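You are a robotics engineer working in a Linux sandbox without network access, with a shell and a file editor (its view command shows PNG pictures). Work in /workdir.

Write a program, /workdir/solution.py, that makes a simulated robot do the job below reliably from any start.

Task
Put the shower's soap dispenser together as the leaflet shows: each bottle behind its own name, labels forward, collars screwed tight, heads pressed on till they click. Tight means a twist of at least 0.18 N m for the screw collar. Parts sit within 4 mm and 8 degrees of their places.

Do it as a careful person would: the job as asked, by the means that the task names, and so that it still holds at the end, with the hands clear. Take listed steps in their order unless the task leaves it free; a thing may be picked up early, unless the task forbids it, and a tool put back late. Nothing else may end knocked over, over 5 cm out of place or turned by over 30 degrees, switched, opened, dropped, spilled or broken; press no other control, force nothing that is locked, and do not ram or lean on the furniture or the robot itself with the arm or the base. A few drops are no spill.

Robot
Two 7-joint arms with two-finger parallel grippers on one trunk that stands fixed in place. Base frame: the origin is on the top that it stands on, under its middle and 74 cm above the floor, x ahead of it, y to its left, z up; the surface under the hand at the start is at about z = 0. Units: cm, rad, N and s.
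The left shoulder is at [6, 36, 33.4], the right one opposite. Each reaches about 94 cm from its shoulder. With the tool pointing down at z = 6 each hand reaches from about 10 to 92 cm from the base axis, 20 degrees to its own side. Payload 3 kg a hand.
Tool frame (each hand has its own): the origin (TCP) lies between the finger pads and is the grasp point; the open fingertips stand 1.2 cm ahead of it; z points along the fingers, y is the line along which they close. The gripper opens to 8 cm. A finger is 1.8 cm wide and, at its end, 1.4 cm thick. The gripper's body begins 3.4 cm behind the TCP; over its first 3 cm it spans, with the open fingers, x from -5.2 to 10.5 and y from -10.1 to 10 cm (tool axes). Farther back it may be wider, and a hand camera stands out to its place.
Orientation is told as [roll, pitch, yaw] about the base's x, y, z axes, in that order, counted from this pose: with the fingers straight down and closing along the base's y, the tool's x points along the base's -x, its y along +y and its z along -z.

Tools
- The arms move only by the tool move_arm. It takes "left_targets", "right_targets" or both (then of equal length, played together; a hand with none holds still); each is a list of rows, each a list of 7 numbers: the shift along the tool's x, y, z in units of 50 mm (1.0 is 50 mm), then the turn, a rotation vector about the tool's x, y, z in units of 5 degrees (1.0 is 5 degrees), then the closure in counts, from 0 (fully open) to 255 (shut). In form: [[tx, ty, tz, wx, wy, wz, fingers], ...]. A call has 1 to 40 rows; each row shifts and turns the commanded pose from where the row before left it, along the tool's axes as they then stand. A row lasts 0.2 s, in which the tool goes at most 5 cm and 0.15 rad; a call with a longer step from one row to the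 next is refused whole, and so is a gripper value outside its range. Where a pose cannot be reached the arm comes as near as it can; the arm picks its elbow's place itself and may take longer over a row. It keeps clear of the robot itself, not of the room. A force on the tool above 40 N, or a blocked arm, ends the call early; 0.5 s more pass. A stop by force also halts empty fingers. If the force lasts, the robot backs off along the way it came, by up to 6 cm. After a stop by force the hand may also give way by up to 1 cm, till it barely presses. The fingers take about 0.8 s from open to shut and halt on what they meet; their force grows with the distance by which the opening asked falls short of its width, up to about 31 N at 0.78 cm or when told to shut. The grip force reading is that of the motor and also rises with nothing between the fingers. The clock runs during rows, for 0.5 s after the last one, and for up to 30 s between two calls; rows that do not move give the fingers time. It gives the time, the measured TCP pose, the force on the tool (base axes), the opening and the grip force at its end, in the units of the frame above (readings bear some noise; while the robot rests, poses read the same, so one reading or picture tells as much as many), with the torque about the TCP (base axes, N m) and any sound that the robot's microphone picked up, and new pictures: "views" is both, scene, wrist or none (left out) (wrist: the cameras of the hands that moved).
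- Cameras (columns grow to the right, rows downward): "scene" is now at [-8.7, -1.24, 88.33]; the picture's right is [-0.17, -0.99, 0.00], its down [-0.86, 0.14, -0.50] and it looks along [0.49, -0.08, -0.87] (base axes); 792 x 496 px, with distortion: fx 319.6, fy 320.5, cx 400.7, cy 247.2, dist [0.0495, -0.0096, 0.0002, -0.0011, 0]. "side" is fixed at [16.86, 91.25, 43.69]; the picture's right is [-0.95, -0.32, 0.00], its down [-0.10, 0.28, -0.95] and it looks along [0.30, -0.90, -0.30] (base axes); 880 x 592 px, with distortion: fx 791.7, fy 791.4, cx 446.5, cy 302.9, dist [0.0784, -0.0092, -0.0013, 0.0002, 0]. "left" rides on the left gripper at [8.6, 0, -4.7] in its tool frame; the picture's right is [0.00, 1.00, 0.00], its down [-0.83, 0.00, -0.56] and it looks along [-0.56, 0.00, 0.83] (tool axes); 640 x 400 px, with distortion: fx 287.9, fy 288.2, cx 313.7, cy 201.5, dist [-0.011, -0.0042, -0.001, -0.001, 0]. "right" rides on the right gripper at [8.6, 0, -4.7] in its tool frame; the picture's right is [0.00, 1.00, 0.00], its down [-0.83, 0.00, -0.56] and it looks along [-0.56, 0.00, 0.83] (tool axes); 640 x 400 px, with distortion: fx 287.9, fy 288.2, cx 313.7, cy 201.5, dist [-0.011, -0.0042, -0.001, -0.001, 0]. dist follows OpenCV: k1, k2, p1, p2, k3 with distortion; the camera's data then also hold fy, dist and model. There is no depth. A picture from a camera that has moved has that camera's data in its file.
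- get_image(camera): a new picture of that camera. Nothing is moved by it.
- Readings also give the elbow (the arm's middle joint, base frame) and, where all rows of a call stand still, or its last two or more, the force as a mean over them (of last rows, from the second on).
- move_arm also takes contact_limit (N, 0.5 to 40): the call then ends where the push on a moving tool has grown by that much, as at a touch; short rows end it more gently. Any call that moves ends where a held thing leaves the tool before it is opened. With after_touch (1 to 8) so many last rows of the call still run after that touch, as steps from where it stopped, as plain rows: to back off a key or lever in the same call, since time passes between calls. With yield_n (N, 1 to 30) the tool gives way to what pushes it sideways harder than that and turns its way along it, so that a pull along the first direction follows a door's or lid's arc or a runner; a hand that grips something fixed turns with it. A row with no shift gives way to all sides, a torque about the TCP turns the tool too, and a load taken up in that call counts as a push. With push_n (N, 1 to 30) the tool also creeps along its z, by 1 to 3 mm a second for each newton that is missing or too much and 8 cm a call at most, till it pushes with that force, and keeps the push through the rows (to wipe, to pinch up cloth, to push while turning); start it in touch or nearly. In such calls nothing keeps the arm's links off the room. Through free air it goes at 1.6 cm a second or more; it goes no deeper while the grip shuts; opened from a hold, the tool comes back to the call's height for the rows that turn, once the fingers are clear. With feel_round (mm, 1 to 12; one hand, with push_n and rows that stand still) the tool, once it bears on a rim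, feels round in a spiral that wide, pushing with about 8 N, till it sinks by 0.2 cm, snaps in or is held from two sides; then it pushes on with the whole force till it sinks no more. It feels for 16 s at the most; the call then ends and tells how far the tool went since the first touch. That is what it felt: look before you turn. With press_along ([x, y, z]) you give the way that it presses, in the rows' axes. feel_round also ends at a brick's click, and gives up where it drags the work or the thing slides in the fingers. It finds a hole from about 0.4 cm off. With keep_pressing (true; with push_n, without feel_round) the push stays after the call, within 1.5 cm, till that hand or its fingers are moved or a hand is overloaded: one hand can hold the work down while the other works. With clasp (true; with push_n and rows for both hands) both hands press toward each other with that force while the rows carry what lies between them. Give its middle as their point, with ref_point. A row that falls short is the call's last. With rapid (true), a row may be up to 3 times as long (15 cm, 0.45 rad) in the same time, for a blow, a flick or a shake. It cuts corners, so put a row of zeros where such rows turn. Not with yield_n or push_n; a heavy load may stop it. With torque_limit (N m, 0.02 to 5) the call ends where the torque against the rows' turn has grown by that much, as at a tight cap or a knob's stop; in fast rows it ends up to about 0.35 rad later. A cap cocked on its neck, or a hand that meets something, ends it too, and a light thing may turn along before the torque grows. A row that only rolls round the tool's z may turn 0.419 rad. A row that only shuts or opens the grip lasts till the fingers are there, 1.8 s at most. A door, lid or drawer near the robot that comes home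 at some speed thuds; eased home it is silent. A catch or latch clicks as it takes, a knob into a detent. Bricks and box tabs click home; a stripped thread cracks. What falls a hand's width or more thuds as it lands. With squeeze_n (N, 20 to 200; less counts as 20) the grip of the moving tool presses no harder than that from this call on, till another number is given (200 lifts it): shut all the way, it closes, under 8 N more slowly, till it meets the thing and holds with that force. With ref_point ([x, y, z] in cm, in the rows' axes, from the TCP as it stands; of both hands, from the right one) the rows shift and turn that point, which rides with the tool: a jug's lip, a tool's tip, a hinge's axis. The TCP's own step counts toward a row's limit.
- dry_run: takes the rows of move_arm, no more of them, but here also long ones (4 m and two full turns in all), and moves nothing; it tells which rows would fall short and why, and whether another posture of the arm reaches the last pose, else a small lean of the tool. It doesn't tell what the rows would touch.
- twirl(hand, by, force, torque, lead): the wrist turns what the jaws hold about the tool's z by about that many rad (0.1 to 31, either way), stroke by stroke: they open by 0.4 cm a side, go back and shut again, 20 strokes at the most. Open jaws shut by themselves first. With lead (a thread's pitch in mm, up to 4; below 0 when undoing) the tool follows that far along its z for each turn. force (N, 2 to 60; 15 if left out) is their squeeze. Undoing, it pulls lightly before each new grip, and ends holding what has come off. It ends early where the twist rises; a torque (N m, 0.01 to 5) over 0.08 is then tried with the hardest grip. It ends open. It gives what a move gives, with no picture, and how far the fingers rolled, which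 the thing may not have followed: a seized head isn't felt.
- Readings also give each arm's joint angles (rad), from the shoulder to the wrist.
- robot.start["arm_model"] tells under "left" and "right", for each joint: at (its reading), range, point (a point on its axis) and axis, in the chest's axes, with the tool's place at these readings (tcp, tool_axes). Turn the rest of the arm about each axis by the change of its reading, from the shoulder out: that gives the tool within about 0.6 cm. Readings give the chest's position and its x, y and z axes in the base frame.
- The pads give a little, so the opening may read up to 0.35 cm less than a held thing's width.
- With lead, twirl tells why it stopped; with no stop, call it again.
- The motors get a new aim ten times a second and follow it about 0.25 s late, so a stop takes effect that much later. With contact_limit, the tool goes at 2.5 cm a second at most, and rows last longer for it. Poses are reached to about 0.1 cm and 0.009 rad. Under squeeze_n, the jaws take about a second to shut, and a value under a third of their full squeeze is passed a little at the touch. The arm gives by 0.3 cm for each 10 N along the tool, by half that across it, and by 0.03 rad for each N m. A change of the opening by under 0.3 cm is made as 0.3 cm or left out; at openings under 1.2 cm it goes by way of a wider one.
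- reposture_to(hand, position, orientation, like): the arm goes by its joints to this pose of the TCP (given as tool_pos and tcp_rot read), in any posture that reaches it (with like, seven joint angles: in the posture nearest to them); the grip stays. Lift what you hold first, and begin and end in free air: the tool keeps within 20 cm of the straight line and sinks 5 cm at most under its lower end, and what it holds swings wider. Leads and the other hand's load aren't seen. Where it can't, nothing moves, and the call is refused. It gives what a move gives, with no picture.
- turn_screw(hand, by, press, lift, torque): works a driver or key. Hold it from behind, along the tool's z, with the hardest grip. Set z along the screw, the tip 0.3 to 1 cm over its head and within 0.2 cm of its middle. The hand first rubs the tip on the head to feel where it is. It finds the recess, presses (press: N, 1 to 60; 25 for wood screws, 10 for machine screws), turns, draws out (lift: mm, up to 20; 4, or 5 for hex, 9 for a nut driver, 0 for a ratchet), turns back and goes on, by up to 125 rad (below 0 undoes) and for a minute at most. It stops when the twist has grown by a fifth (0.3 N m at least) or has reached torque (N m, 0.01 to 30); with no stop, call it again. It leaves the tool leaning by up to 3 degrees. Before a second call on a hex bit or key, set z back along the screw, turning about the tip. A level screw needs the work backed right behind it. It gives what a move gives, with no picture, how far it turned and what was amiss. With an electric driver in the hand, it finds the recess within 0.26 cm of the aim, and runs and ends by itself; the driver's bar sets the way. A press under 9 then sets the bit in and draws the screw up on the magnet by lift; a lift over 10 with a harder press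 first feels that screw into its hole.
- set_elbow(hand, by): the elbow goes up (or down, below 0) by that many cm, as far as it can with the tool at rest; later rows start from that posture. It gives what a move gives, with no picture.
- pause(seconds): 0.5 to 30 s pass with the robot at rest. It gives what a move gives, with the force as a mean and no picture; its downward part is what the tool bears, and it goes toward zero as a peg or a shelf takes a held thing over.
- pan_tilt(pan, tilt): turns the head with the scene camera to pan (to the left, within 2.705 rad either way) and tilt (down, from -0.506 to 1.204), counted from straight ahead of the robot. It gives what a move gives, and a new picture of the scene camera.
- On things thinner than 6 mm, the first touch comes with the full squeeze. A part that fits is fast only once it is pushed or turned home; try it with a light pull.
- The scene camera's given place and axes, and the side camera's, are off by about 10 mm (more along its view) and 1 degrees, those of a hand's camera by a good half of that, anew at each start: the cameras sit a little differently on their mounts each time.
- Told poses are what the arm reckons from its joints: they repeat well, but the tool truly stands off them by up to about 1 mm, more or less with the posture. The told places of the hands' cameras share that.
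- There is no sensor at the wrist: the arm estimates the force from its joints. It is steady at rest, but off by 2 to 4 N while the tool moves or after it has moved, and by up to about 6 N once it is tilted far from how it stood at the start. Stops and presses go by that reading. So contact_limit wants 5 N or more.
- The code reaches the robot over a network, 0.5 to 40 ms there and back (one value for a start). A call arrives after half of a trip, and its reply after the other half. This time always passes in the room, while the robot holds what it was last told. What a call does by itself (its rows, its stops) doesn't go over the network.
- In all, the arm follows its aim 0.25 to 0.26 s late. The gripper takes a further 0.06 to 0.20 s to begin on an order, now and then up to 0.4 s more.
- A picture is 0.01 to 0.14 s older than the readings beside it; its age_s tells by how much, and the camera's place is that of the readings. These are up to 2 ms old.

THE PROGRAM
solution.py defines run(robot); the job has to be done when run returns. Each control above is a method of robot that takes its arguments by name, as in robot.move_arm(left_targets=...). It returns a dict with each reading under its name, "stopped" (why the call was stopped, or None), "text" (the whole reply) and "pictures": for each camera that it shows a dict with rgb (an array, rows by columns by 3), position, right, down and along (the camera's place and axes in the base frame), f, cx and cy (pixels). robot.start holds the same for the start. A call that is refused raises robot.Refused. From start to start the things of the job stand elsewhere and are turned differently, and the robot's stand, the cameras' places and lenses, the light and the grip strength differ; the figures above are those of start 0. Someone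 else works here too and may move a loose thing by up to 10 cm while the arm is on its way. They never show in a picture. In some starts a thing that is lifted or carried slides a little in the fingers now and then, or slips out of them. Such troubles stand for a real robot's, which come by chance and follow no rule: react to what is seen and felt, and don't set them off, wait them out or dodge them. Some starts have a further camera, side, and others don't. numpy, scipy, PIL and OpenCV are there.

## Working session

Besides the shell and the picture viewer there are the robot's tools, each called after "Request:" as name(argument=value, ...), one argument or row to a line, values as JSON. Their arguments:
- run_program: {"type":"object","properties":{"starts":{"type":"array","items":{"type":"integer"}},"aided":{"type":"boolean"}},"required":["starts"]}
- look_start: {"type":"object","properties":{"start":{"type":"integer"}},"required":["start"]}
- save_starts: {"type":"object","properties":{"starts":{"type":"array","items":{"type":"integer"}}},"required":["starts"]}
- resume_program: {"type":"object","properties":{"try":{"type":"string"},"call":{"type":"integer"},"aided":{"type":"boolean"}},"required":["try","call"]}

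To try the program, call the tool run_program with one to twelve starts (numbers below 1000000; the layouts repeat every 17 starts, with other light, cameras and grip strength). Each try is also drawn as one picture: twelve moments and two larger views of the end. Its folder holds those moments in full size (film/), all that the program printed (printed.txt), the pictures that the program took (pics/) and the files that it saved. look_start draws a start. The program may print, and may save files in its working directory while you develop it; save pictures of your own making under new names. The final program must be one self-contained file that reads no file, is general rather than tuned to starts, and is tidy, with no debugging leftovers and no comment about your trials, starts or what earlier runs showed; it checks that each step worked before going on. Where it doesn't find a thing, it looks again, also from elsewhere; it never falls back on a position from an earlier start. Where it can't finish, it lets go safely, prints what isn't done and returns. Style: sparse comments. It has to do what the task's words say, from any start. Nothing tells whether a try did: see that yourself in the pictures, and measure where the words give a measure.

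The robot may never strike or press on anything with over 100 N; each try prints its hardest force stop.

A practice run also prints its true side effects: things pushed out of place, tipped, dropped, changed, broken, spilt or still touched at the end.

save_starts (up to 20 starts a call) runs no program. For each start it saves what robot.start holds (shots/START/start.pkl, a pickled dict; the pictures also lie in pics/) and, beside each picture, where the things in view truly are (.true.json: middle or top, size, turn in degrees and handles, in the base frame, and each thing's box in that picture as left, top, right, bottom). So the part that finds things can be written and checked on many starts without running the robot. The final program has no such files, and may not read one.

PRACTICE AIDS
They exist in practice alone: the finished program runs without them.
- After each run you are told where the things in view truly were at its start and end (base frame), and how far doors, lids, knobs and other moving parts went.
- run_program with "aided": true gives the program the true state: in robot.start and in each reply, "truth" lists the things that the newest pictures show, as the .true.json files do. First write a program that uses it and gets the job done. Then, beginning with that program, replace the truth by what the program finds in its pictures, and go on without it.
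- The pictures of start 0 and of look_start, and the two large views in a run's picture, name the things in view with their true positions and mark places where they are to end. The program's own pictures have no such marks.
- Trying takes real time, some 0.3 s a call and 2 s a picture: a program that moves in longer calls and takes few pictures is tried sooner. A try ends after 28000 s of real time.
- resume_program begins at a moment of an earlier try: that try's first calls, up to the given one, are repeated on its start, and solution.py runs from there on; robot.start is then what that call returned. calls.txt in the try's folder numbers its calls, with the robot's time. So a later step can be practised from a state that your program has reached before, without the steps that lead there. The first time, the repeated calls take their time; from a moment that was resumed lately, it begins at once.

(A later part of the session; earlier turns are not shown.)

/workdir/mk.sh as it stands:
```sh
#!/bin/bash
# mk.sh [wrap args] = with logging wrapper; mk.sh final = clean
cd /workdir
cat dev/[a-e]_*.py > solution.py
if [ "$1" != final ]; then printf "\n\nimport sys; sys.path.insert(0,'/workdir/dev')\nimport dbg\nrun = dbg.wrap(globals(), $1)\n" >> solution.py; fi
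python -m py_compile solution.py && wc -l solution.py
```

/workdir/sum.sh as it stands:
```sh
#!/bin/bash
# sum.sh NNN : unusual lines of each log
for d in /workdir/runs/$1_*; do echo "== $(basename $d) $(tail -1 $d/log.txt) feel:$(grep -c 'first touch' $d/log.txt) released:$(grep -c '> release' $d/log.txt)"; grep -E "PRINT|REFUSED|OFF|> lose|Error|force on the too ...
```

```bash
cd /workdir && cat dev/d_scene.py dev/dbg.py
```

```text
# ---------------------------------------------------------------- keeping track of the things

# The score from which a fit is believed, and how far off a first guess of the turn may be.
SURE = {"caddy": 0.55, "leaflet": 0.5, "stand": 0.5, "tray": 0.55, "bottle": 0.6, "pump": 0.5, "collar": 0.7, "head": 0.62}
SWING = {"caddy": 4, "leaflet": 5, "stand": 5, "tray": 5, "bottle": 12, "pump": 0, "collar": 0, "head": 20}
HUES = np.array([(-0.6, 1.2, -0.6), (0.35, -0.1, -0.25), (-0.6, -0.2, 0.8)])
SPOTS = [(22, 20), (48, 20), (22, -20), (48, -20)]
MORE_SPOTS = [(35, 0), (18, 0), (55, 0), (35, 38), (35, -38), (58, 38), (58, -38), (20, -45), (20, 45)]
ROUND = np.arange(0, 360, 30)


def around(pose, reach):
    x, y = pose[:2, 3]
    return max(x - reach, TABLE[0]), min(x + reach, TABLE[1]), max(y - reach, TABLE[2]), min(y + reach, TABLE[3])


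class Scene:
    def __init__(self, rig):
        self.rig, self.faced, self.decoys = rig, set(), []
        self.caddy, self.leaflet, self.stand, self.tray = map(Thing, ("caddy", "leaflet", "stand", "tray"))
        self.bottles = {colour: Thing("bottle", colour) for colour in COLOURS}
        self.pumps, self.collars, self.heads = ([Thing(kind) for _ in WELLS] for kind in ("pump", "collar", "head"))
        rig.things = [self.caddy, self.leaflet, self.stand, *self.bottles.values(), self.tray,
                      *self.pumps, *self.collars, *self.heads]

    def lost(self):
        return [thing for thing in self.rig.things if thing.place is None]

    def peer(self, target, distance, yaws, leans, arm=None, extra=0.0):
        """A view of the target, by the hand that holds something or else by the one that is out."""
        arms = [arm for arm in self.rig.arms if arm.load] or ([arm] if arm else self.rig.arms)
        for arm in sorted(arms, key=lambda arm: np.linalg.norm(arm.pose[:3, 3] - target)):
            if arm.visit(vantages(target, distance, yaws, leans), extra):
                if not arm.load and arm.closure:
                    arm.grip(8.0)
                return [arm.look()]
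        return []

    def overlook(self, spot, distance=48.0):
        return self.peer(np.r_[spot, 0.0], distance, ROUND, (34, 20))

    def vacant(self, thing, poses):
        """Which of these poses nothing else takes up. A bottle is unmistakable, and may have pushed small things aside."""
        core = thing.skin + 0.5 * (thing.skin.mean(0) - thing.skin)
        points = carry_all(np.array(poses), np.vstack([core, thing.shape[0].pose[:3, 3]]))
        but = [other for other in self.rig.things if other.base is thing or thing.colour and other.kind in LIFT]
        return clearance(points, 0.0, self.rig.solids(thing, *but)) > -0.2

    def right_colour(self, thing, pose, views):
        if not thing.colour:
            return True
        faces = [pose @ frame(z=10.4, roll=-90)] + [pose @ frame(z=1.6, yaw=yaw) @ frame(y=-2.5) for yaw in (0, 90, 180, 270)]
        patches = [view.patch(face, (-1.8, 1.8), (-1.0, 0.0, 1.0), self.rig.solids(thing)) for face in faces for view in views]
        patches = [patch for patch in patches if patch is not None]
        return bool(patches) and list(COLOURS)[(HUES @ np.median(patches, 0)).argmax()] == thing.colour

    def place(self, thing, views, guess, play):
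        swing = SWING[thing.kind] or 10 * (tilt_of(guess) > 12)
        return fit(thing, views, self.rig.solids(thing), guess, (play, play, 0, 0, 0, swing * min(play, 1)))

    def candidates(self, thing, views, region, count, fallen=False):
        """The places in the region that look most like the thing, the best first."""
        lies = thing.lies() if fallen else [np.eye(4)]
        lies += [raised(lie, CADDY_TOP) for lie in lies if fallen and abs(np.sin(np.radians(2 * tilt_of(lie)))) < 0.2]
        guesses = thing.haunts * fallen
        for lie in lies:
            poses = [pose for _, pose in sorted(scan(thing, views, region, lie), key=lambda peak: -peak[0])[:150]]
            poses = [pose for pose in poses if all(apart(pose, decoy)[0] > 2.5 for decoy in self.decoys)]
            guesses += [pose for pose, free in zip(poses, self.vacant(thing, poses)) if free][:count] if poses else []
        fits = [self.place(thing, views, pose, 3.0 if thing is self.leaflet else 1.0) for pose in guesses]
        for found in sorted(fits, key=lambda found: -found.score * found.seen ** 0.15)[:5 * fallen]:
            free = fit(thing, views, self.rig.solids(thing), found.pose, (0.7, 0.7, 1.5, 12, 12, 8))
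            fits.append(free._replace(score=free.score - 0.06))
        fits = [found for found in fits if found.score > SURE[thing.kind] and found.seen > 15]
        return sorted(fits, key=lambda found: -found.score * found.seen ** 0.15)

    def search(self, views, things, region=TABLE, fallen=False):
        """Give a pose to each of these lost things that the views show."""
        for name in dict.fromkeys(thing.name for thing in things if fallen or thing.kind != "pump"):
            like = [thing for thing in things if thing.name == name]
            for found in self.candidates(like[0], views, region, 3 if fallen else 4 + 2 * len(like), fallen):
                if like and self.vacant(like[0], [found.pose])[0] and self.right_colour(like[0], found.pose, views):
                    self.faced.discard(like[0])
                    like.pop(0).set(found.pose)

    def survey(self):
        rig, views = self.rig, []
        for arm in rig.arms:
            arm.surface()
        for spot in SPOTS:
            views += self.peer(np.r_[spot, 0.0], 48.0, [0], [34], rig.arms[spot[1] < 0]) or self.overlook(spot)
        for spot in MORE_SPOTS:
            fits = [found for view in views for found in self.candidates(self.caddy, [view], TABLE, 2) if found.seen > 100]
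            if fits:
                self.caddy.set(max(fits, key=lambda found: found.score * found.seen ** 0.5).pose)
                break
            views += self.overlook(spot)
        else:
            raise Stuck("the caddy is nowhere to be seen")
        calibrate(rig, self.caddy, views)
        self.search(views, [self.leaflet])
        distance, front = 30.0 if self.leaflet.pose is not None else 40.0, yaw_of(self.caddy.pose) + 90
        offsets = np.arange(-45, 46, 15)
        for arm, yaw in product(rig.arms[::-1], (120, 0, -120)):
            views += self.peer(self.caddy.pose[:3, 3] + 3.6 * UP, distance, front + yaw + offsets, (0, 15), arm,
                               np.repeat((offsets / 30) ** 2, 2))
        calibrate(rig, self.caddy, views)
        self.leaflet.set(None)
        self.search(views, self.lost())
        for pump, hole in zip(self.pumps, HOLES):
            pump.base, pump.place = self.stand, hole
        self.recover(views)
        for arm, yaw in product(rig.arms, (60, -60)):
            views += self.peer(self.caddy.pose[:3, 3] + 3.6 * UP, 15.0, front + yaw + 2 * offsets, (0, 15), arm,
                               np.repeat((offsets / 30) ** 2, 2))
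        calibrate(rig, self.caddy, views)
        self.order = self.read_names(views)
        return views

    def examine(self, thing, pose):
        """Look from several sides at where a thing seems to lie. It is lost unless these views show it."""
        middle, distance, views = thing.pivot(pose), 17 + np.ptp(thing.corners, axis=0).max(), []
        for yaws in np.reshape(ROUND, (3, 4)):
            views += (self.peer(middle[:3, 3], distance, yaws, (0, 15, 30))
                      or self.peer(middle[:3, 3], distance + 9, yaws, (0, 15, 30)))
        thing.set(None)
        thing.haunts = thing.haunts[:2] + [pose]
        if views:
            self.search(views, [thing], around(middle, 8), fallen=True)
            self.review(views[-1], middle[:3, 3], thing)
        if thing.pose is None:
            thing.haunts.pop()
            self.decoys.append(pose)

    def recover(self, views=()):
        """Look for what is lost: first where it was last seen, then all over the table."""
        views, last_seen = list(views), self.rig.last_seen
        for thing in self.lost():
            if thing in last_seen and thing.floor(last_seen[thing]) < 2:
                self.examine(thing, last_seen[thing])
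        self.decoys = []
        spots = [(last_seen[thing][:2, 3] + aside, 38.0) for thing in self.lost() if thing in last_seen
                 for aside in ((0, 0), (-7, 12), (-7, -12), (12, 0))]
        for spot, distance in spots + [(spot, 42.0) for spot in MORE_SPOTS + SPOTS]:
            if not self.lost():
                break
            fresh = self.overlook(spot, distance) or self.overlook(spot, distance + 12)
            views += fresh
            for some in (fresh, views[-4:]) if fresh else ():
                self.search(some, [thing for thing in self.lost() if thing not in last_seen])
            for thing in [thing for thing in self.lost() if thing in last_seen and fresh]:
                self.search(views[-2:], [thing], around(fresh[0].camera, 36), fallen=True)
                if thing.pose is not None:
                    self.examine(thing, thing.pose)
        self.decoys = []
        if self.lost() == [self.leaflet]:
            self.rig.things.remove(self.leaflet)
        if self.lost():
            raise Stuck(f"the {self.lost()[0].name} is nowhere to be seen")

    def read_names(self, views):
        """The colours of the caddy's name plates, from its left to its right."""
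        caddy, fresh = self.caddy, views
        for offset in (0, 35, -35, 60, -60, None):
            totals = dict.fromkeys(permutations(range(3)), 0.0)
            for view in fresh:
                plates = [view.patch(caddy.pose @ frame(x, -6.5), np.linspace(-2.8, 2.8, 15), (1.2, 1.6, 2.0, 2.4),
                                     self.rig.solids()) for x, _ in WELLS]
                for order in totals if all(plate is not None for plate in plates) else ():
                    totals[order] += sum(HUES[hue] @ plate for hue, plate in zip(order, plates))
            second, best = sorted(totals, key=totals.get)[-2:]
            if totals[best] > totals[second] + 0.1:
                return [list(COLOURS)[hue] for hue in best]
            if offset is not None:
                fresh = self.front_view(2.0, offset)
        raise Stuck("the names on the caddy cannot be read")

    def label_scores(self, bottle, views):
        """For each face, how clearly it bears a label's outline; nan if it is not seen."""
        scores, label, solids = np.full(4, np.nan), Thing("label", bottle.colour), self.rig.solids()
        for side, view in product(range(4), views):
            turned = bottle.pose @ frame(yaw=90 * side)
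            if unit(carry(inv(turned @ label.shape[0].pose), view.camera[:3, 3]))[2] > 0.25:
                found = fit(label, [view], solids, turned, (0.15, 0.15, 0, 0, 0, 1.5))
                scores[side] = np.fmax(scores[side], found.score) if found.seen > 13 else scores[side]
        return scores

    def face(self, bottle, views=()):
        """Turn a standing bottle's frame so that its front is the face with the label; False if that is not seen."""
        if bottle in self.faced or bottle.fallen:
            return bottle in self.faced
        scores = self.label_scores(bottle, views)
        for steep, side in product((False, True), (0, 2, 1, 3)):
            if not scores[side] < 0.4 and not (scores > 0.6).any():
                turned = bottle.pose @ frame(yaw=90 * side)
                yaws = yaw_of(turned) + 90 + np.array([0, 20, -20, 40, -40])
                fresh = (self.overlook(carry(turned, np.array([0, -14.0, 0]))[:2], 36.0) if steep
                         else self.peer(bottle.pose[:3, 3] + 5 * UP, 28.0, yaws, (0, 12)))
                for view in fresh:
                    self.confirm(bottle, view)
                scores = np.fmax(scores, self.label_scores(bottle, fresh))
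        if (scores > 0.6).any() or (scores < 0.4).sum() == 3:
            bottle.set(bottle.pose @ frame(yaw=90 * np.nan_to_num(scores, nan=0.5).argmax()), bottle.base)
            self.faced.add(bottle)
        return bottle in self.faced

    def front_view(self, height, offset=0):
        yaws = yaw_of(self.caddy.pose) + 90 + offset + np.array([0, 15, -15, 30, -30])
        return self.peer(carry(self.caddy.pose, np.array([0, -3.0, height])), 32.0, yaws, (0, 12, -12))

    def share_shown(self, thing, view):
        edges = outline(thing, thing.pose, view.camera, 0.02)
        shown = view.shows(carry(thing.pose, edges.points), self.rig.solids(thing))
        return shown.mean() if len(shown) else 0.0

    def follow(self, thing, view):
        """Bring a loose thing's pose up to date. False if it has been moved, or is lost."""
        was, found = thing.pose, self.place(thing, [view], thing.pose, 0.6)
        if found.score < 0.75 and thing.kind != "pump" and not thing.fallen:
            rivals = [rival for rival in self.candidates(thing, [view], around(was, 13), 3)
                      if rival.score > max(found.score + 0.1, 0.7) and rival.seen > found.seen / 2
                      and self.right_colour(thing, rival.pose, [view])]
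            if rivals and np.linalg.norm(rivals[0].pose[:3, 3] - was[:3, 3]) > 0.7:
                self.faced.discard(thing)
                thing.set(rivals[0].pose)
                return False
        if found.score < SURE[thing.kind] - 0.15:
            self.rig.lose(thing)
            return False
        thing.set(found.pose, thing.base)
        return True

    def confirm(self, thing, view, share=0.25):
        if self.share_shown(thing, view) > share and not self.follow(thing, view):
            raise Slipped(f"the {thing.name} is not where it was")

    def review(self, view, spot, *but):
        """Check the loose things near a spot; True if they all are where they were."""
        loose = [thing for thing in self.rig.things if thing.base is None and thing not in (self.leaflet, *self.lost(), *but)]
        near = [thing for thing in loose if np.linalg.norm(carry(thing.pose, thing.skin)[:, :2] - spot[:2], axis=1).min() < 22]
        return all([self.follow(thing, view) for thing in near if self.share_shown(thing, view) > 0.6])
"""Development wrapper: logs steps, views and (in aided runs) errors against the truth to log.txt / log.pkl."""
import pickle,time,traceback,numpy as np,lib,builtins,copy
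def wrap(g,drops=(),column=False,seed=0):
    inner=g['run'];out=[];looks=[];S={}
    def log(*a):
        rig=S.get('rig');S['f'].write(f"[{rig.reading['time_s'] if rig else 0:6.1f} c{S['n']}] "+' '.join(str(x) for x in a)+'\n');S['f'].flush()
    def truth_err(thing,pose):
        T=S['rig'].reading.get('truth') or S.get('truth')
        if not T or pose is None: return ''
        c=[t for t in lib.true_things(g,T) if t.name==thing.name]
        if not c: return ''
        t=min(c,key=lambda t:np.linalg.norm((t.pose-pose)[:3,3]));tn=g['TURNS'].get(t.kind,360)
        if t.kind=='bottle' and thing in S['scene'].faced: tn=360
        d=(pose-t.pose)[:3,3];y=(g['yaw_of'](pose)-g['yaw_of'](t.pose)+tn/2)%tn-tn/2
        return f"err {d[0]:.2f} {d[1]:.2f} {d[2]:.2f} yaw {y:.1f} tilt {t.tilt}/{np.degrees(np.arccos(min(1,pose[2,2]))):.1f}"
    def patch(cls,name,show=None):
        f=getattr(cls,name)
        def w(self,*a,**k):
            if show: log('>',name,show(self,*a,**k))
            return f(self,*a,**k)
        setattr(cls,name,w)
    Rig,Arm,Scene,Job=g['Rig'],g['Arm'],g['Scene'],g['Job']
    call=Rig.call
    def call2(self,control,**a):
        S['rig']=self;S['n']+=1
        try: r=call(self,control,**a)
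        except Exception as e: log('REFUSED',control,str(e)[:200],{k:np.round(x,2).tolist() for k,x in a.items() if k in('position','orientation','like')},'from',self.reading.get(a.get('hand','')+'_joint angles'));raise
        if r.get('truth'): S['truth']=r['truth']
        if control=='twirl' or 'feel_round' in a or 'short' in r['text']:
            log('  TEXT',control,' / '.join(l for l in r['text'].split('\n') if not l.startswith(('left_','right_','chest','head pan','time_s','truth')))[:520],[r.get(h+'_joint angles') for h in('left','right') if a.get('hand')==h or h+'_targets' in a])
        if r.get('stopped') or r.get('heard') or control=='twirl' or 'feel_round' in a:
            h=a.get('hand') or ('left' if 'left_targets' in a else 'right')
            log('  ',control,h,'stopped:',str(r.get('stopped')).replace('stopped in','').replace('the force on the tool changed by as much as was asked','TOUCH').split(';')[0][:90],'heard:',r.get('heard'),r.get(h+'_tool_pos'),r.get(h+'_contact_force'),r.get(h+'_width'))
        return r
    Rig.call=call2
    look=Arm.look
    def look2(self):
        v=look(self);v.n=len(looks);r=self.rig.reading
        looks.append(dict(hand=self.name,pic=v.lens,reply={k:x for k,x in r.items() if k not in('pictures','text')},fix=self.fix,call=S['n'],fits=[],
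            things=[(t.kind,t.colour,t.pose,type(t.base).__name__) for t in self.rig.things]))
        return v
    Arm.look=look2
    fit=g['fit']
    def fit2(thing,views,solids,guess,doubt,pivot=None):
        r=fit(thing,views,solids,guess,doubt,pivot)
        who=traceback.extract_stack(limit=5);who=[w.name for w in who]
        if thing.kind!='label' and len(views)==1 and 'candidates' not in who and 'calibrate' not in who:
            looks[views[0].n]['fits'].append((thing.kind,thing.colour,guess,doubt,pivot,r.pose,r.score))
            d=g['apart'](guess,r.pose)
            if thing.kind=='label': return r
            if 'turned' in who and doubt[4]==6 and r.score<.6: return r
            if 'review' not in who or r.score<.6: log(f"    v{views[0].n} {[w for w in who[:-1] if w not in('place','<listcomp>')][-1]} {thing.name} s{r.score:.2f} n{r.seen} moved {d[0]:.2f}/{d[1]:.1f}",truth_err(thing,r.pose))
        return r
    g['fit']=fit2
    init=Scene.__init__
    def init2(self,rig): init(self,rig);S['scene']=self;S['rig']=rig
    Scene.__init__=init2
    patch(Job,'take',lambda s,t,p:f"{t.name} {p.arm.name} cost {p.cost:.1f} at {t.pose[:3,3].round(1)} lean {np.degrees(np.arccos(min(1,-(t.pose@p.grasp)[2,2]))):.0f} tilt {g['tilt_of'](t.pose):.0f} rel {np.degrees(np.arctan2(p.grasp[2,0],-p.grasp[2,2])):.0f} w {p.width} direct {p.direct}")
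    arrive=Arm.arrive
    def arrive2(self,goal,reply):
        ok=arrive(self,goal,reply)
        if not ok and not reply['stopped']: log('  OFF',self.name,np.round(g['apart'](goal,self.pose),2),goal[:3,3].round(1),self.joints)
        return ok
    Arm.arrive=arrive2
    patch(Job,'put',lambda s,a,seats,*b:len(seats));patch(Scene,'examine',lambda s,t,p:f"{t.name} {p[:3,3].round(1)} tilt {g['tilt_of'](p):.0f}");patch(Job,'screw',lambda s,*a:'')
    patch(Job,'release',lambda s,a,goal,*b:f"tcp z {a.pose[2,3]:.2f} over seat {a.load.pose[2,3]-goal[2,3]:.2f} tilt {g['tilt_of'](goal):.0f} floor {a.load.floor(goal):.1f}")
    patch(Scene,'search',lambda s,v,t,*a,**k:f"{len(v)} views {[x.name for x in t]}"+(str([(u['name'],u['centre'],u['yaw'],u['tilt']) for u in S.get('truth',[]) if any(x.kind in u['name'] and (x.colour or '') in u['name'] for x in t)]) if len(t)<3 else ''))
    patch(Rig,'lose',lambda s,t:f"{t.name} {t.pose[:3,3].round(1)}")
    lower=Arm.lower
    def lower2(self,depth,step=.5):
        z=self.pose[2,3];ok=lower(self,depth,step)
        if self.load and step<.3: log(f"  lowered {self.load.name} z {self.load.pose[2,3]:.2f} short {self.pose[2,3]-z+depth:.2f} F {self.read('contact_force')}")
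        return ok
    Arm.lower=lower2
    push=Arm.push
    def push2(self,d):
        r=push(self,d);log(f"  push z {self.load.pose[2,3]:.2f} F {self.read('contact_force')}");return r
    Arm.push=push2
    search=Scene.search
    def search2(self,v,t,*a,**k):
        if not t: return
        search(self,v,t,*a,**k)
        for x in t:
            if k.get('fallen') and x.pose is not None: log('  FOUND',x.name,'centre',x.pivot(x.pose)[:3,3].round(1),'tilt',round(g['tilt_of'](x.pose)))
    Scene.search=search2
    face=Scene.face
    def face2(self,b,*a):
        was=b in self.faced;n=len(looks);r=face(self,b,*a)
        if not was: log('  FACE',b.name,r,'looks',len(looks)-n,truth_err(b,b.pose))
        return r
    Scene.face=face2
    if drops:
        put=Job.put;done=set()
        def put2(self,arm,seats,base=None,under=None):
            t=arm.load
            if base is self.caddy and t.kind in drops and t.kind not in done:
                done.add(t.kind);rng=np.random.default_rng(int(1000*abs(self.rig.robot.start['left_tool_pos'][0]))+len(done)+seed);goal=base.pose@seats[0][0]
                f=rng.choice([0,0,rng.uniform(0,.9),rng.uniform(0,.9),rng.uniform(.6,1)]);T=arm.pose;h=max(0,(rng.uniform(4,15) if f==0 else 15 if t.kind in('bottle','tray') else 20)-t.floor(t.pose))
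                if t.kind=='pump' and f==0: f=.35
                arm.line(arm.aloft(T,T[2,3]+h));arm.line(g['shifted'](arm.pose,f*(goal-t.pose)[:3,3]*[1,1,0])@g['frame'](pitch=rng.uniform(-1,1)*(12 if t.kind in('bottle','pump','tray') else 35)))
                log('DROP',t.name,t.pose[:3,3].round(1),'f',round(f,2))
                arm.send([[0]*6+[int(255*(1-(arm.load_width+.6)/8))]]);arm.send([[0]*6+[255]]);arm.check_load()
            return put(self,arm,seats,base,under)
        Job.put=put2
    if column:
        def one(self):
            sc=self.scene;views=sc.survey();W=g['WELLS'][int(abs(self.rig.robot.start['left_tool_pos'][1])*100)%3]
            b=sc.bottles[sc.order[g['WELLS'].index(W)]];self.persist(lambda:sc.face(b,views))
            self.fit_on([sc.tray],0.0,g['SLOT_Y'],g['TRAY_Z']);self.fit_on([b],*W,g['BOTTLE_Z']);p=self.fit_on(sc.pumps[:1]if 0 else sc.pumps,*W,g['PUMP_Z'],b)
            c=self.fit_on(sc.collars[:1],*W,g['COLLAR_START'],b);self.fit_on(sc.heads[:1],*W,g['HEAD_END'],p);log('COLUMN DONE')
        Job.run=one
    def run(robot):
        S['f']=open('log.txt','w');S['n']=0;t0=time.process_time()
        def pr(*a):
            log('PRINT',*a)
            if 'ot done' in str(a[0]): builtins.print(*a)
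        g['print']=pr
        try: inner(robot)
        except Exception: log(traceback.format_exc());builtins.print(traceback.format_exc()[-900:])
        finally:
            log('cpu',round(time.process_time()-t0));pickle.dump(looks,open('log.pkl','wb'))
    return run
```

```bash
cd /workdir && ./mk.sh && cp -r dev /tmp/dev_019
```

```text
1587 solution.py
```

Request:
run_program(
  starts=[2,5,8,13],
  aided=true,
)

```text
start 2: the program ran to its end; ended at 1092 s after 531 calls; force stops 0; side effects: none; picture: runs/019_start2/film.png
truly, at the start (base frame, cm): dispenser caddy middle [46.0, -17.8, 1.8], turned 177.0 degrees; drip tray middle [19.0, -18.7, 1.1], turned 26.0 degrees; green dispenser bottle middle [44.7, 18.5, 6.1], turned -61.0 degrees; dip pump middle [46.0, -40.2, 8.8], turned -81.0 degrees; orange dispenser bottle middle [27.0, -3.0, 6.1], turned 32.0 degrees; dip pump middle [47.0, -46.2, 8.8], turned -81.0 degrees; blue dispenser bottle middle [31.5, 11.8, 6.1], turned 172.0 degrees; dip pump middle [47.9, -52.1, 8.8], turned -81.0 degrees; screw collar middle [33.1, -32.2, 1.0], turned 90.0 degrees; pump head middle [22.9, -33.6, 1.1], turned -64.0 degrees; screw collar middle [39.0, -31.5, 1.0], turned 75.0 degrees; pump head middle [25.9, -41.4, 1.1], turned 91.0 degrees; screw collar middle [34.0, -49.9, 1.0], turned 81.0 degrees; pump head middle [33.5, -43.4, 1.1], turned -72.0 degrees; pump stand middle [47.0, -46.2, 6.1], turned -81.0 degrees; leaflet middle [62.8, 15.9, 13.3], turned -100.0 degrees
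truly, at the end (base frame, cm): dispenser caddy middle [46.0, -17.8, 1.8], turned 177.0 degrees; drip tray middle [46.1, -14.4, 3.9], turned -3.0 degrees; green dispenser bottle middle [53.7, -20.9, 7.1], turned 177.0 degrees; dip pump middle [38.1, -20.0, 9.8], turned -44.0 degrees; orange dispenser bottle middle [45.8, -20.5, 7.1], turned 177.0 degrees; dip pump middle [45.8, -20.5, 9.8], turned -50.0 degrees; blue dispenser bottle middle [38.1, -20.1, 7.1], turned 178.0 degrees; dip pump middle [53.7, -20.8, 9.8], turned -46.0 degrees; screw collar middle [53.7, -20.9, 12.7], turned 109.0 degrees; pump head middle [38.2, -18.6, 17.5], turned 176.0 degrees; screw collar middle [45.8, -20.5, 12.7], turned 86.0 degrees; pump head middle [45.8, -19.0, 17.6], turned 176.0 degrees; screw collar middle [38.1, -20.1, 12.7], turned 132.0 degrees; pump head middle [53.8, -19.4, 17.5], turned 173.0 degrees

start 5: the program ran to its end; ended at 1838 s after 1109 calls; force stops 0; side effects: none; picture: runs/019_start5/film.png
truly, at the start (base frame, cm): dispenser caddy middle [44.9, -17.0, 1.8], turned -176.0 degrees; drip tray middle [26.8, -4.5, 1.1], turned 173.0 degrees; green dispenser bottle middle [40.4, 25.9, 6.1], turned -100.0 degrees; dip pump middle [43.0, -35.3, 8.8], turned -79.0 degrees; orange dispenser bottle middle [22.8, 7.3, 6.1], turned -112.0 degrees; dip pump middle [44.2, -41.2, 8.8], turned -79.0 degrees; blue dispenser bottle middle [33.2, 15.5, 6.1], turned -134.0 degrees; dip pump middle [45.4, -47.1, 8.8], turned -79.0 degrees; screw collar middle [27.1, -18.4, 1.0], turned 115.0 degrees; pump head middle [17.4, -21.5, 1.1], turned -83.0 degrees; screw collar middle [34.3, -33.2, 1.0], turned 106.0 degrees; pump head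 middle [21.0, -26.6, 1.1], turned -113.0 degrees; screw collar middle [32.4, -43.1, 1.0], turned 82.0 degrees; pump head middle [25.2, -42.7, 1.1], turned -97.0 degrees; leaflet middle [66.3, 17.6, 13.3], turned -82.0 degrees; pump stand middle [44.2, -41.2, 6.1], turned -79.0 degrees
truly, at the end (base frame, cm): dispenser caddy middle [44.9, -17.0, 1.8], turned -176.0 degrees; drip tray middle [44.7, -13.6, 3.9], turned -176.0 degrees; green dispenser bottle middle [53.0, -19.3, 7.1], turned -176.0 degrees; dip pump middle [37.4, -20.3, 9.8], turned -59.0 degrees; orange dispenser bottle middle [45.9, -28.1, 3.0], turned -106.0 degrees; dip pump middle [48.5, -28.8, 2.9], turned 75.0 degrees; blue dispenser bottle middle [37.4, -20.3, 7.1], turned -175.0 degrees; dip pump middle [53.0, -19.3, 9.8], turned -42.0 degrees; screw collar middle [53.0, -19.3, 12.7], turned 144.0 degrees; pump head middle [37.3, -2.4, 0.8], turned -108.0 degrees; screw collar middle [51.3, -29.6, 3.0], turned -106.0 degrees; pump head middle [21.9, -0.1, 1.1], turned 88.0 degrees; screw collar middle [37.4, -20.3, 12.7], turned -173.0 degrees; pump head middle [52.9, -17.8, 17.4], turned -177.0 degrees
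/workdir/dev/dbg.py:15: RuntimeWarning: invalid value encountered in arccos
  return f"err {d[0]:.2f} {d[1]:.2f} {d[2]:.2f} yaw {y:.1f} tilt {t.tilt}/{np.degrees(np.arccos(min(1,pose[2,2]))):.1f}"
Not done: putting the head in its place, and what comes after it; it fails again and again

start 8: the program ran to its end; ended at 958 s after 466 calls; force stops 0; side effects: none; picture: runs/019_start8/film.png
truly, at the start (base frame, cm): dispenser caddy middle [40.5, 0.8, 1.8], turned -65.0 degrees; drip tray middle [18.3, 12.4, 1.1], turned -95.0 degrees; green dispenser bottle middle [37.8, 20.5, 6.1], turned -85.0 degrees; dip pump middle [50.2, -23.1, 8.8], turned -73.0 degrees; orange dispenser bottle middle [32.5, 30.1, 6.1], turned -102.0 degrees; dip pump middle [51.9, -28.8, 8.8], turned -73.0 degrees; blue dispenser bottle middle [45.7, 26.0, 6.1], turned -15.0 degrees; dip pump middle [53.7, -34.6, 8.8], turned -73.0 degrees; screw collar middle [35.5, -21.2, 1.0], turned 101.0 degrees; pump head middle [16.6, -11.4, 1.1], turned -126.0 degrees; screw collar middle [40.1, -31.5, 1.0], turned 82.0 degrees; pump head middle [24.2, -23.4, 1.1], turned -72.0 degrees; screw collar middle [33.3, -28.7, 1.0], turned 104.0 degrees; pump head middle [24.1, -29.4, 1.1], turned -109.0 degrees; pump stand middle [51.9, -28.8, 6.1], turned -73.0 degrees; leaflet middle [65.5, 33.4, 13.3], turned -87.0 degrees
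truly, at the end (base frame, cm): dispenser caddy middle [40.5, 0.8, 1.8], turned -65.0 degrees; drip tray middle [37.4, -0.6, 3.9], turned 115.0 degrees; green dispenser bottle middle [39.9, 9.1, 7.1], turned -65.0 degrees; dip pump middle [46.4, -5.1, 9.8], turned -54.0 degrees; orange dispenser bottle middle [43.1, 2.0, 7.1], turned -66.0 degrees; dip pump middle [43.1, 2.1, 9.8], turned -35.0 degrees; blue dispenser bottle middle [46.4, -5.1, 7.1], turned -65.0 degrees; dip pump middle [39.8, 9.1, 9.8], turned -25.0 degrees; screw collar middle [39.9, 9.1, 12.7], turned 106.0 degrees; pump head middle [38.5, 8.4, 17.5], turned -64.0 degrees; screw collar middle [46.4, -5.1, 12.7], turned 47.0 degrees; pump head middle [41.8, 1.4, 17.4], turned -63.0 degrees; screw collar middle [43.1, 2.0, 12.7], turned 118.0 degrees; pump head middle [45.0, -5.7, 17.5], turned -66.0 degrees

start 13: the program ran to its end; ended at 177 s after 82 calls; force stops 0; side effects: none; picture: runs/019_start13/film.png
truly, at the start (base frame, cm): dispenser caddy middle [32.4, -1.8, 1.8], turned 124.0 degrees; drip tray middle [50.7, -5.2, 1.1], turned -88.0 degrees; green dispenser bottle middle [30.0, 30.4, 6.1], turned -71.0 degrees; dip pump middle [51.1, -24.7, 8.8], turned -85.0 degrees; orange dispenser bottle middle [30.7, 18.1, 6.1], turned -126.0 degrees; dip pump middle [51.6, -30.7, 8.8], turned -85.0 degrees; blue dispenser bottle middle [40.2, 17.2, 6.1], turned -43.0 degrees; dip pump middle [52.2, -36.7, 8.8], turned -85.0 degrees; screw collar middle [35.4, -22.1, 1.0], turned 118.0 degrees; pump head middle [26.8, -25.1, 1.1], turned -106.0 degrees; screw collar middle [42.7, -26.0, 1.0], turned 80.0 degrees; pump head middle [20.5, -29.7, 1.1],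 turned -91.0 degrees; screw collar middle [36.8, -31.8, 1.0], turned -73.0 degrees; pump head middle [23.3, -35.6, 1.1], turned -67.0 degrees; leaflet middle [65.8, 21.6, 13.3], turned -86.0 degrees; pump stand middle [51.6, -30.7, 6.1], turned -85.0 degrees
truly, at the end (base frame, cm): dispenser caddy middle [32.4, -1.8, 1.8], turned 124.0 degrees; drip tray middle [35.3, 0.1, 3.9], turned -56.0 degrees; green dispenser bottle middle [30.0, 30.4, 6.1], turned -71.0 degrees; dip pump middle [51.1, -24.7, 8.8], turned -85.0 degrees; orange dispenser bottle middle [30.7, 18.1, 6.1], turned -126.0 degrees; dip pump middle [51.6, -30.7, 8.8], turned -85.0 degrees; blue dispenser bottle middle [40.2, 17.2, 6.1], turned -43.0 degrees; dip pump middle [52.2, -36.7, 8.8], turned -85.0 degrees; screw collar middle [35.4, -22.1, 1.0], turned 118.0 degrees; pump head middle [26.8, -25.1, 1.1], turned -106.0 degrees; screw collar middle [42.7, -26.0, 1.0], turned 80.0 degrees; pump head middle [20.5, -29.7, 1.1], turned -91.0 degrees; screw collar middle [36.8, -31.8, 1.0], turned -73.0 degrees; pump head middle [23.3, -35.6, 1.1], turned -67.0 degrees
Not done: putting the tray in its place, and what comes after it; no hand can take the tray to its place
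```

```bash
cd /workdir; ./sum.sh 019 170 30; tail -30 runs/019_start13/log.txt | cut -c1-200
```

```text
== 019_start13 [ 177.4 c82] cpu 27 feel:0 released:1
[ 168.3 c79] PRINT the tray does not sit in its place
[ 168.3 c79] PRINT Not done: putting the tray in its place, and what comes after it; no hand can take the tray to its place
== 019_start2 [1091.5 c531] cpu 111 feel:0 released:14
[ 464.6 c268] PRINT no clear way for the left arm
[1048.9 c499] PRINT the head has been put down, to be taken anew
== 019_start5 [1837.9 c1109] cpu 237 feel:0 released:18
[1036.8 c494]   OFF left [0.78 0.52] [ 45.  -19.7  19.2] [ 0.482  0.834  0.688  1.349 -0.483  1.391 -2.916]
[1036.8 c494] PRINT a head does not click
[1061.4 c519]   OFF left [0.74 0.6 ] [ 45.2 -19.8  18.3] [ 0.497  0.862  0.681  1.318 -0.49   1.407 -2.918]
[1061.4 c519] PRINT a head does not click
[1088.4 c544] PRINT a head does not click
[1113.7 c569] PRINT a head does not click
[1136.8 c584] > lose head [37.   4.5  0.6]
[1136.8 c584] PRINT the head has been put down, to be taken anew
[1183.5 c611] > lose head [41.7 -3.4 16. ]
[1184.6 c612] PRINT the head has slipped out of the right hand
[1253.6 c650] > lose head [37.8  3.2  4.2]
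[1253.6 c650] PRINT the head has been put down, to be taken anew
[1305.7 c682] > lose head [38.3  3.   2.4]
[1305.7 c682] PRINT the head has been put down, to be taken anew
[1396.8 c727] PRINT the head has been put down, to be taken anew
[1444.7 c764] PRINT a head does not click
[1469.0 c789] PRINT a head does not click
[1493.0 c814] PRINT a head does not click
[1517.3 c839] PRINT a head does not click
[1538.0 c855] PRINT the head has been put down, to be taken anew
[1538.0 c856] PRINT the left hand did not get where it was to go
[1579.8 c890] PRINT a head does not click
[1603.9 c915] PRINT a head does not click
[1628.1 c940] PRINT a head does not click
[1652.3 c965] PRINT a head does not click
[1672.8 c981] PRINT the head has been put down, to be taken anew
[1672.8 c982] PRINT the left hand did not get where it was to go
[1672.8 c983] PRINT the left hand did not get where it was to go
[1672.8 c984] PRINT the left hand did not get where it was to go
[1731.3 c1018] PRINT a head does not click
== 019_start8 [ 958.4 c466] cpu 83 feel:0 released:13
[  23.6 c14] > search 4 views ['leaflet'][]
[  61.4 c29] > search 10 views ['leaflet', 'stand', 'green bottle', 'orange bottle', 'blue bottle', 'tray', 'pump', 'pump', 'pump', 'collar', 'collar', 'collar', 'head', 'head', 'head']
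[ 103.5 c42]   FACE green bottle True looks 0 err -0.02 0.11 0.00 yaw -1.2 tilt 0/0.0
[ 112.7 c44]     v14 follow orange bottle s0.87 n106 moved 0.03/0.0 err -0.10 0.00 0.00 yaw 0.1 tilt 0/0.0
[ 119.0 c46]     v15 follow orange bottle s0.93 n108 moved 0.08/0.3 err -0.16 -0.05 0.00 yaw -0.3 tilt 0/0.0
[ 130.4 c51]     v16 follow orange bottle s0.95 n107 moved 0.13/0.5 err -0.03 -0.01 0.00 yaw 0.2 tilt 0/0.0
[ 130.4 c51]   FACE orange bottle True looks 3 err -0.03 -0.01 0.00 yaw 0.2 tilt 0/0.0
[ 130.4 c51]   FACE blue bottle True looks 0 err 0.01 0.00 0.00 yaw 0.3 tilt 0/0.0
[ 130.4 c51] > take tray right cost 3.9 at [50.7 -5.2  0. ] lean 0 tilt 0 rel 0 w 3.8 direct True
[ 142.1 c57]     v17 follow tray s0.61 n177 moved 0.06/0.7 err 0.01 0.10 0.00 yaw 0.6 tilt 0/0.0
[ 146.1 c61]     v18 follow tray s0.62 n478 moved 0.09/0.6 err -0.09 0.10 0.00 yaw 0.0 tilt 0/0.0
[ 151.8 c65] > put 2
[ 155.0 c68]     v19 turned tray s0.66 n418 moved 0.17/0.5 err -0.15 0.15 -0.13 yaw -0.2 tilt 1/0.4
[ 155.0 c68]     v19 follow caddy s0.85 n440 moved 0.07/0.0 err -0.09 0.04 0.00 yaw -0.0 tilt 0/0.0
[ 157.2 c70]     v20 turned tray s0.70 n416 moved 0.16/0.7 err -0.19 0.24 0.02 yaw 0.2 tilt 0/0.4
[ 157.2 c70]     v20 follow caddy s0.94 n501 moved 0.03/0.0 err -0.12 0.04 0.00 yaw -0.0 tilt 0/0.0
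[ 159.5 c72]     v21 turned tray s0.59 n430 moved 0.11/0.3 err -0.11 0.09 0.27 yaw -0.3 tilt 1/0.7
[ 159.5 c72]     v21 follow caddy s0.96 n582 moved 0.02/0.0 err -0.11 0.02 0.00 yaw -0.0 tilt 0/0.0
[ 164.1 c75]    move_arm right stopped:  row 7 (right hand): TOUCH heard: None [36.9, -2.21, 5.12] [0.1, 0.3, 4.7] 3.72
[ 164.1 c75]   lowered tray z 2.88 short 0.20 F [0.1, 0.3, 4.7]
[ 165.0 c76]     v22 turned tray s0.71 n371 moved 0.13/0.5 err -0.11 0.21 -0.10 yaw 0.2 tilt 0/0.4
[ 165.0 c76] > release tcp z 5.12 over seat -0.10 tilt 0 floor 2.8
[ 168.3 c79]     v23 inspect tray s0.53 n193 moved 0.06/0.0 err -0.23 0.00 0.00 yaw -0.1 tilt 0/0.0
[ 168.3 c79]     v23 inspect tray s0.80 n188 moved 0.61/0.6 err -0.23 -0.13 -0.59 yaw 0.1 tilt 0/0.6
[ 168.3 c79] PRINT the tray does not sit in its place
[ 168.3 c79] PRINT Not done: putting the tray in its place, and what comes after it; no hand can take the tray to its place
[ 177.4 c82] cpu 27
```

```bash
cd /workdir && grep -n "take head" runs/019_start5/log.txt | head -3; awk '/c45[0-9]\]/,/c530\]/' runs/019_start5/log.txt | cut -c1-170 | head -90
```

```text
217:[ 885.5 c387] > take head right cost 6.6 at [ 26.7 -42.9   0. ] lean 30 tilt 0 rel 30 w 2.15 direct True
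242:[ 934.1 c420] > take head left cost 6.3 at [ 18.9 -21.2   0. ] lean 15 tilt 0 rel -15 w 2.15 direct True
406:[1149.6 c593] > take head right cost 2.6 at [37.2  3.6  0. ] lean 0 tilt 0 rel 0 w 2.15 direct True
[ 984.3 c450]    move_arm left stopped:  row 6 (left hand): TOUCH heard: None [45.13, -19.87, 19.14] [-0.9, 0.2, 2.8] 2.11
[ 984.3 c450]   lowered head z 17.52 short 0.58 F [-0.9, 0.2, 2.8]
[ 985.2 c451]     v112 turned head s0.42 n33 moved 0.15/0.0 err -0.29 0.50 1.76 yaw -6.2 tilt 25/0.3
[ 985.2 c451]     v112 turned head s0.64 n68 moved 0.45/1.1 err 0.12 -0.14 1.89 yaw -5.2 tilt 25/12.8
[ 989.4 c454]    move_arm left stopped:  row 7 (left hand): TOUCH heard: None [44.97, -19.57, 19.04] [-0.2, -0.4, 1.8] 2.11
[ 989.4 c454]   lowered head z 17.42 short 0.49 F [-0.2, -0.4, 1.8]
[ 990.3 c455]     v113 turned head s0.26 n48 moved 0.15/0.0 err -0.29 0.51 1.74 yaw -6.2 tilt 26/0.3
[ 990.3 c455]     v113 turned head s0.64 n58 moved 0.04/0.6 err 0.03 -0.13 1.82 yaw -3.6 tilt 26/23.9
[ 990.3 c455]     v113 turned head s0.64 n65 moved 0.45/1.4 err 0.06 -0.16 1.90 yaw -5.3 tilt 26/13.6
[ 994.4 c458]    move_arm left stopped:  row 6 (left hand): TOUCH heard: None [45.1, -19.62, 19.06] [-1.3, 0.1, 1.5] 2.11
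[ 994.4 c458]   lowered head z 17.44 short 0.50 F [-1.3, 0.1, 1.5]
[ 995.3 c459]     v114 turned head s0.35 n35 moved 0.15/0.0 err -0.28 0.47 1.66 yaw -6.2 tilt 25/0.4
[ 995.3 c459]     v114 turned head s0.65 n56 moved 0.05/0.8 err 0.03 -0.10 1.73 yaw -3.9 tilt 25/23.0
[ 999.7 c462]    move_arm left stopped:  row 7 (left hand): TOUCH heard: None [44.9, -19.77, 19.08] [-0.9, 0.7, 2.4] 2.11
[ 999.7 c462]   lowered head z 17.46 short 0.53 F [-0.9, 0.7, 2.4]
[1000.6 c463]     v115 turned head s0.30 n50 moved 0.25/0.1 err -0.25 0.57 1.89 yaw -6.1 tilt 26/0.3
[1000.6 c463]     v115 turned head s0.65 n58 moved 0.15/0.7 err 0.13 -0.20 1.91 yaw -3.7 tilt 26/23.8
[1000.6 c463]     v115 turned head s0.65 n65 moved 0.45/1.4 err 0.10 -0.15 1.95 yaw -5.3 tilt 26/13.7
[1004.7 c466]    move_arm left stopped:  row 6 (left hand): TOUCH heard: None [45.04, -19.63, 19.06] [-0.8, 1.5, 1.7] 2.11
[1004.7 c466]   lowered head z 17.44 short 0.51 F [-0.8, 1.5, 1.7]
[1005.7 c467]     v116 turned head s0.32 n51 moved 0.27/0.1 err -0.31 0.50 1.88 yaw -6.1 tilt 26/0.3
[1005.7 c467]     v116 turned head s0.64 n57 moved 0.03/0.8 err -0.01 -0.14 1.82 yaw -3.6 tilt 26/23.7
[1005.7 c467]     v116 turned head s0.64 n66 moved 0.43/1.4 err 0.04 -0.19 1.92 yaw -5.3 tilt 26/13.7
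[1009.5 c470]    move_arm left stopped:  row 6 (left hand): TOUCH heard: None [44.98, -19.81, 19.12] [-1.5, 0.5, 1.4] 2.11
[1009.5 c470]   lowered head z 17.50 short 0.57 F [-1.5, 0.5, 1.4]
[1010.5 c471]     v117 turned head s0.48 n26 moved 0.26/0.1 err -0.29 0.52 1.83 yaw -6.1 tilt 26/0.3
[1010.5 c471]     v117 turned head s0.64 n56 moved 0.03/0.6 err 0.04 -0.14 1.80 yaw -3.7 tilt 26/23.8
[1010.5 c471]     v117 turned head s0.61 n66 moved 0.45/1.3 err 0.08 -0.18 1.88 yaw -5.4 tilt 26/13.6
[1014.6 c474]    move_arm left stopped:  row 7 (left hand): TOUCH heard: None [44.97, -19.75, 19.08] [-0.7, -0.3, 2.0] 2.11
[1014.6 c474]   lowered head z 17.46 short 0.53 F [-0.7, -0.3, 2.0]
[1015.5 c475]     v118 turned head s0.40 n34 moved 0.13/0.1 err -0.30 0.42 1.67 yaw -6.2 tilt 25/0.3
[1015.5 c475]     v118 turned head s0.62 n59 moved 0.10/0.6 err 0.06 -0.25 1.77 yaw -3.8 tilt 25/23.4
[1015.5 c475]     v118 turned head s0.61 n62 moved 0.38/1.4 err 0.03 -0.18 1.80 yaw -5.5 tilt 25/13.3
[1019.6 c478]    move_arm left stopped:  row 6 (left hand): TOUCH heard: None [45.13, -19.99, 19.14] [-0.5, 0.5, 1.3] 2.11
[1019.6 c478]   lowered head z 17.52 short 0.59 F [-0.5, 0.5, 1.3]
[1020.5 c479]     v119 turned head s0.42 n29 moved 0.18/0.1 err -0.35 0.51 1.78 yaw -5.7 tilt 25/0.3
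[1020.5 c479]     v119 turned head s0.61 n60 moved 0.17/0.7 err 0.07 -0.23 1.87 yaw -3.4 tilt 25/23.2
[1020.5 c479]     v119 turned head s0.63 n68 moved 0.48/1.3 err 0.04 -0.18 1.90 yaw -4.9 tilt 25/13.0
[1025.0 c482]    move_arm left stopped:  row 7 (left hand): TOUCH heard: None [44.85, -19.47, 18.95] [-1.7, 0.7, 0.2] 2.11
[1025.0 c482]   lowered head z 17.33 short 0.40 F [-1.7, 0.7, 0.2]
[1025.9 c483]     v120 turned head s0.34 n39 moved 0.15/0.0 err -0.30 0.53 1.75 yaw -6.3 tilt 26/0.3
[1025.9 c483]     v120 turned head s0.63 n48 moved 0.06/0.5 err -0.03 -0.05 1.79 yaw -3.6 tilt 26/24.2
[1027.7 c484]   push z 17.32 F [-1.5, 0.5, 3.3]
[1028.6 c485]   push z 17.32 F [-1.7, 0.9, 9.5]
[1029.5 c486]   push z 17.31 F [-1.8, 0.7, 12.6]
[1030.5 c487]   push z 17.30 F [-3.1, 2.6, 18.8]
[1031.4 c488]   push z 17.29 F [-3.5, 2.7, 22.3]
[1032.3 c489]   push z 17.28 F [-3.8, 4.0, 25.8]
[1033.2 c490]   push z 16.82 F [1.4, -3.2, 21.5]
[1034.2 c491]   push z 16.75 F [0.7, -2.5, 25.3]
[1035.1 c492]   push z 16.74 F [0.7, -1.7, 28.5]
[1036.0 c493]   push z 16.74 F [1.3, -3.1, 23.1]
[1036.8 c494]   OFF left [0.78 0.52] [ 45.  -19.7  19.2] [ 0.482  0.834  0.688  1.349 -0.483  1.391 -2.916]
[1036.8 c494] PRINT a head does not click
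[1037.7 c495]     v121 <genexpr> pump s0.37 n68 moved 0.05/0.0 err -0.03 0.08 0.84 yaw -0.2 tilt 1/0.0
[1037.7 c495]     v121 <genexpr> pump s0.62 n45 moved 0.02/0.0 err -0.02 0.07 0.00 yaw -0.2 tilt 1/0.0
[1038.8 c496] > put 1
[1042.6 c501]     v122 turned head s0.98 n27 moved 0.26/0.0 err -0.28 0.52 0.01 yaw -5.2 tilt 8/0.2
[1042.6 c501]     v122 follow caddy s0.73 n135 moved 0.04/0.1 err -0.02 0.05 0.00 yaw -0.3 tilt 0/0.0
[1042.6 c501]     v122 see_part pump s0.68 n37 moved 0.09/0.0 err 0.01 0.12 -0.00 yaw -0.3 tilt 0/0.0
[1044.8 c503]     v123 turned head s0.98 n28 moved 0.22/0.1 err -0.28 0.49 -0.02 yaw -5.2 tilt 8/0.2
[1044.8 c503]     v123 follow caddy s0.76 n140 moved 0.24/0.1 err 0.21 0.03 0.00 yaw -0.2 tilt 0/0.0
[1044.8 c503]     v123 see_part pump s0.65 n38 moved 0.18/0.0 err 0.07 0.05 -0.00 yaw -0.2 tilt 0/0.0
[1047.2 c505]     v124 turned head s1.00 n25 moved 0.22/0.1 err -0.33 0.57 0.04 yaw -5.2 tilt 7/0.4
[1047.2 c505]     v124 follow caddy s0.67 n164 moved 0.26/0.0 err -0.04 0.06 0.00 yaw -0.2 tilt 0/0.0
[1047.2 c505]     v124 see_part pump s0.75 n59 moved 0.16/0.0 err -0.04 0.15 -0.00 yaw -0.2 tilt 0/0.0
[1050.3 c507]   lowered head z 16.94 short 0.01 F [-0.6, -1.4, 1.0]
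[1051.3 c508]     v125 turned head s1.00 n25 moved 0.23/0.1 err -0.34 0.54 -0.05 yaw -5.3 tilt 8/0.3
[1052.3 c509]   push z 16.73 F [-0.7, -0.9, 3.0]
[1053.2 c510]   push z 16.73 F [-1.3, 0.2, 7.4]
[1054.1 c511]   push z 16.72 F [-0.9, 0.3, 10.6]
[1055.0 c512]   push z 16.75 F [-2.3, 2.2, 16.2]
[1056.0 c513]   push z 16.74 F [-2.5, 2.9, 20.0]
[1056.9 c514]   push z 16.74 F [-3.4, 3.1, 26.3]
[1057.8 c515]   push z 15.89 F [-1.2, -1.8, 13.3]
[1058.8 c516]   push z 15.88 F [-0.8, -1.3, 17.0]
[1059.7 c517]   push z 15.87 F [-1.7, 0.0, 23.0]
[1060.6 c518]   push z 15.88 F [-0.9, -1.1, 15.3]
[1061.4 c519]   OFF left [0.74 0.6 ] [ 45.2 -19.8  18.3] [ 0.497  0.862  0.681  1.318 -0.49   1.407 -2.918]
[1061.4 c519] PRINT a head does not click
[1062.3 c520]     v126 <genexpr> pump s0.26 n53 moved 0.04/0.0 err 0.08 -0.04 0.77 yaw -0.2 tilt 1/0.0
[1062.3 c520]     v126 <genexpr> pump s0.52 n32 moved 0.05/0.0 err 0.08 -0.03 0.04 yaw -0.2 tilt 1/0.0
[1063.4 c521] > put 1
[1067.2 c526]     v127 turned head s0.33 n45 moved 0.50/0.1 err -0.92 0.94 0.49 yaw -8.4 tilt 46/0.3
[1067.2 c526]     v127 turned head s0.99 n25 moved 0.58/1.1 err -1.25 1.75 0.59 yaw -6.1 tilt 46/24.9
[1067.2 c526]     v127 turned head s0.99 n27 moved 0.47/0.5 err -1.19 1.66 0.76 yaw -3.7 tilt 46/35.4
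[1067.2 c526]     v127 turned head s0.69 n33 moved 0.33/0.6 err -1.29 1.83 0.81 yaw 0.9 tilt 46/47.4
[1067.2 c526]     v127 follow caddy s0.82 n145 moved 0.13/0.1 err 0.08 0.07 0.00 yaw -0.2 tilt 0/0.0
[1067.2 c526]     v127 see_part pump s0.09 n37 moved 0.04/0.0 err 0.26 0.04 -6.50 yaw -0.2 tilt 1/0.0
[1070.7 c528]     v128 turned head s0.98 n27 moved 0.06/0.0 err -0.32 0.55 -0.32 yaw -1.1 tilt 11/0.3
```

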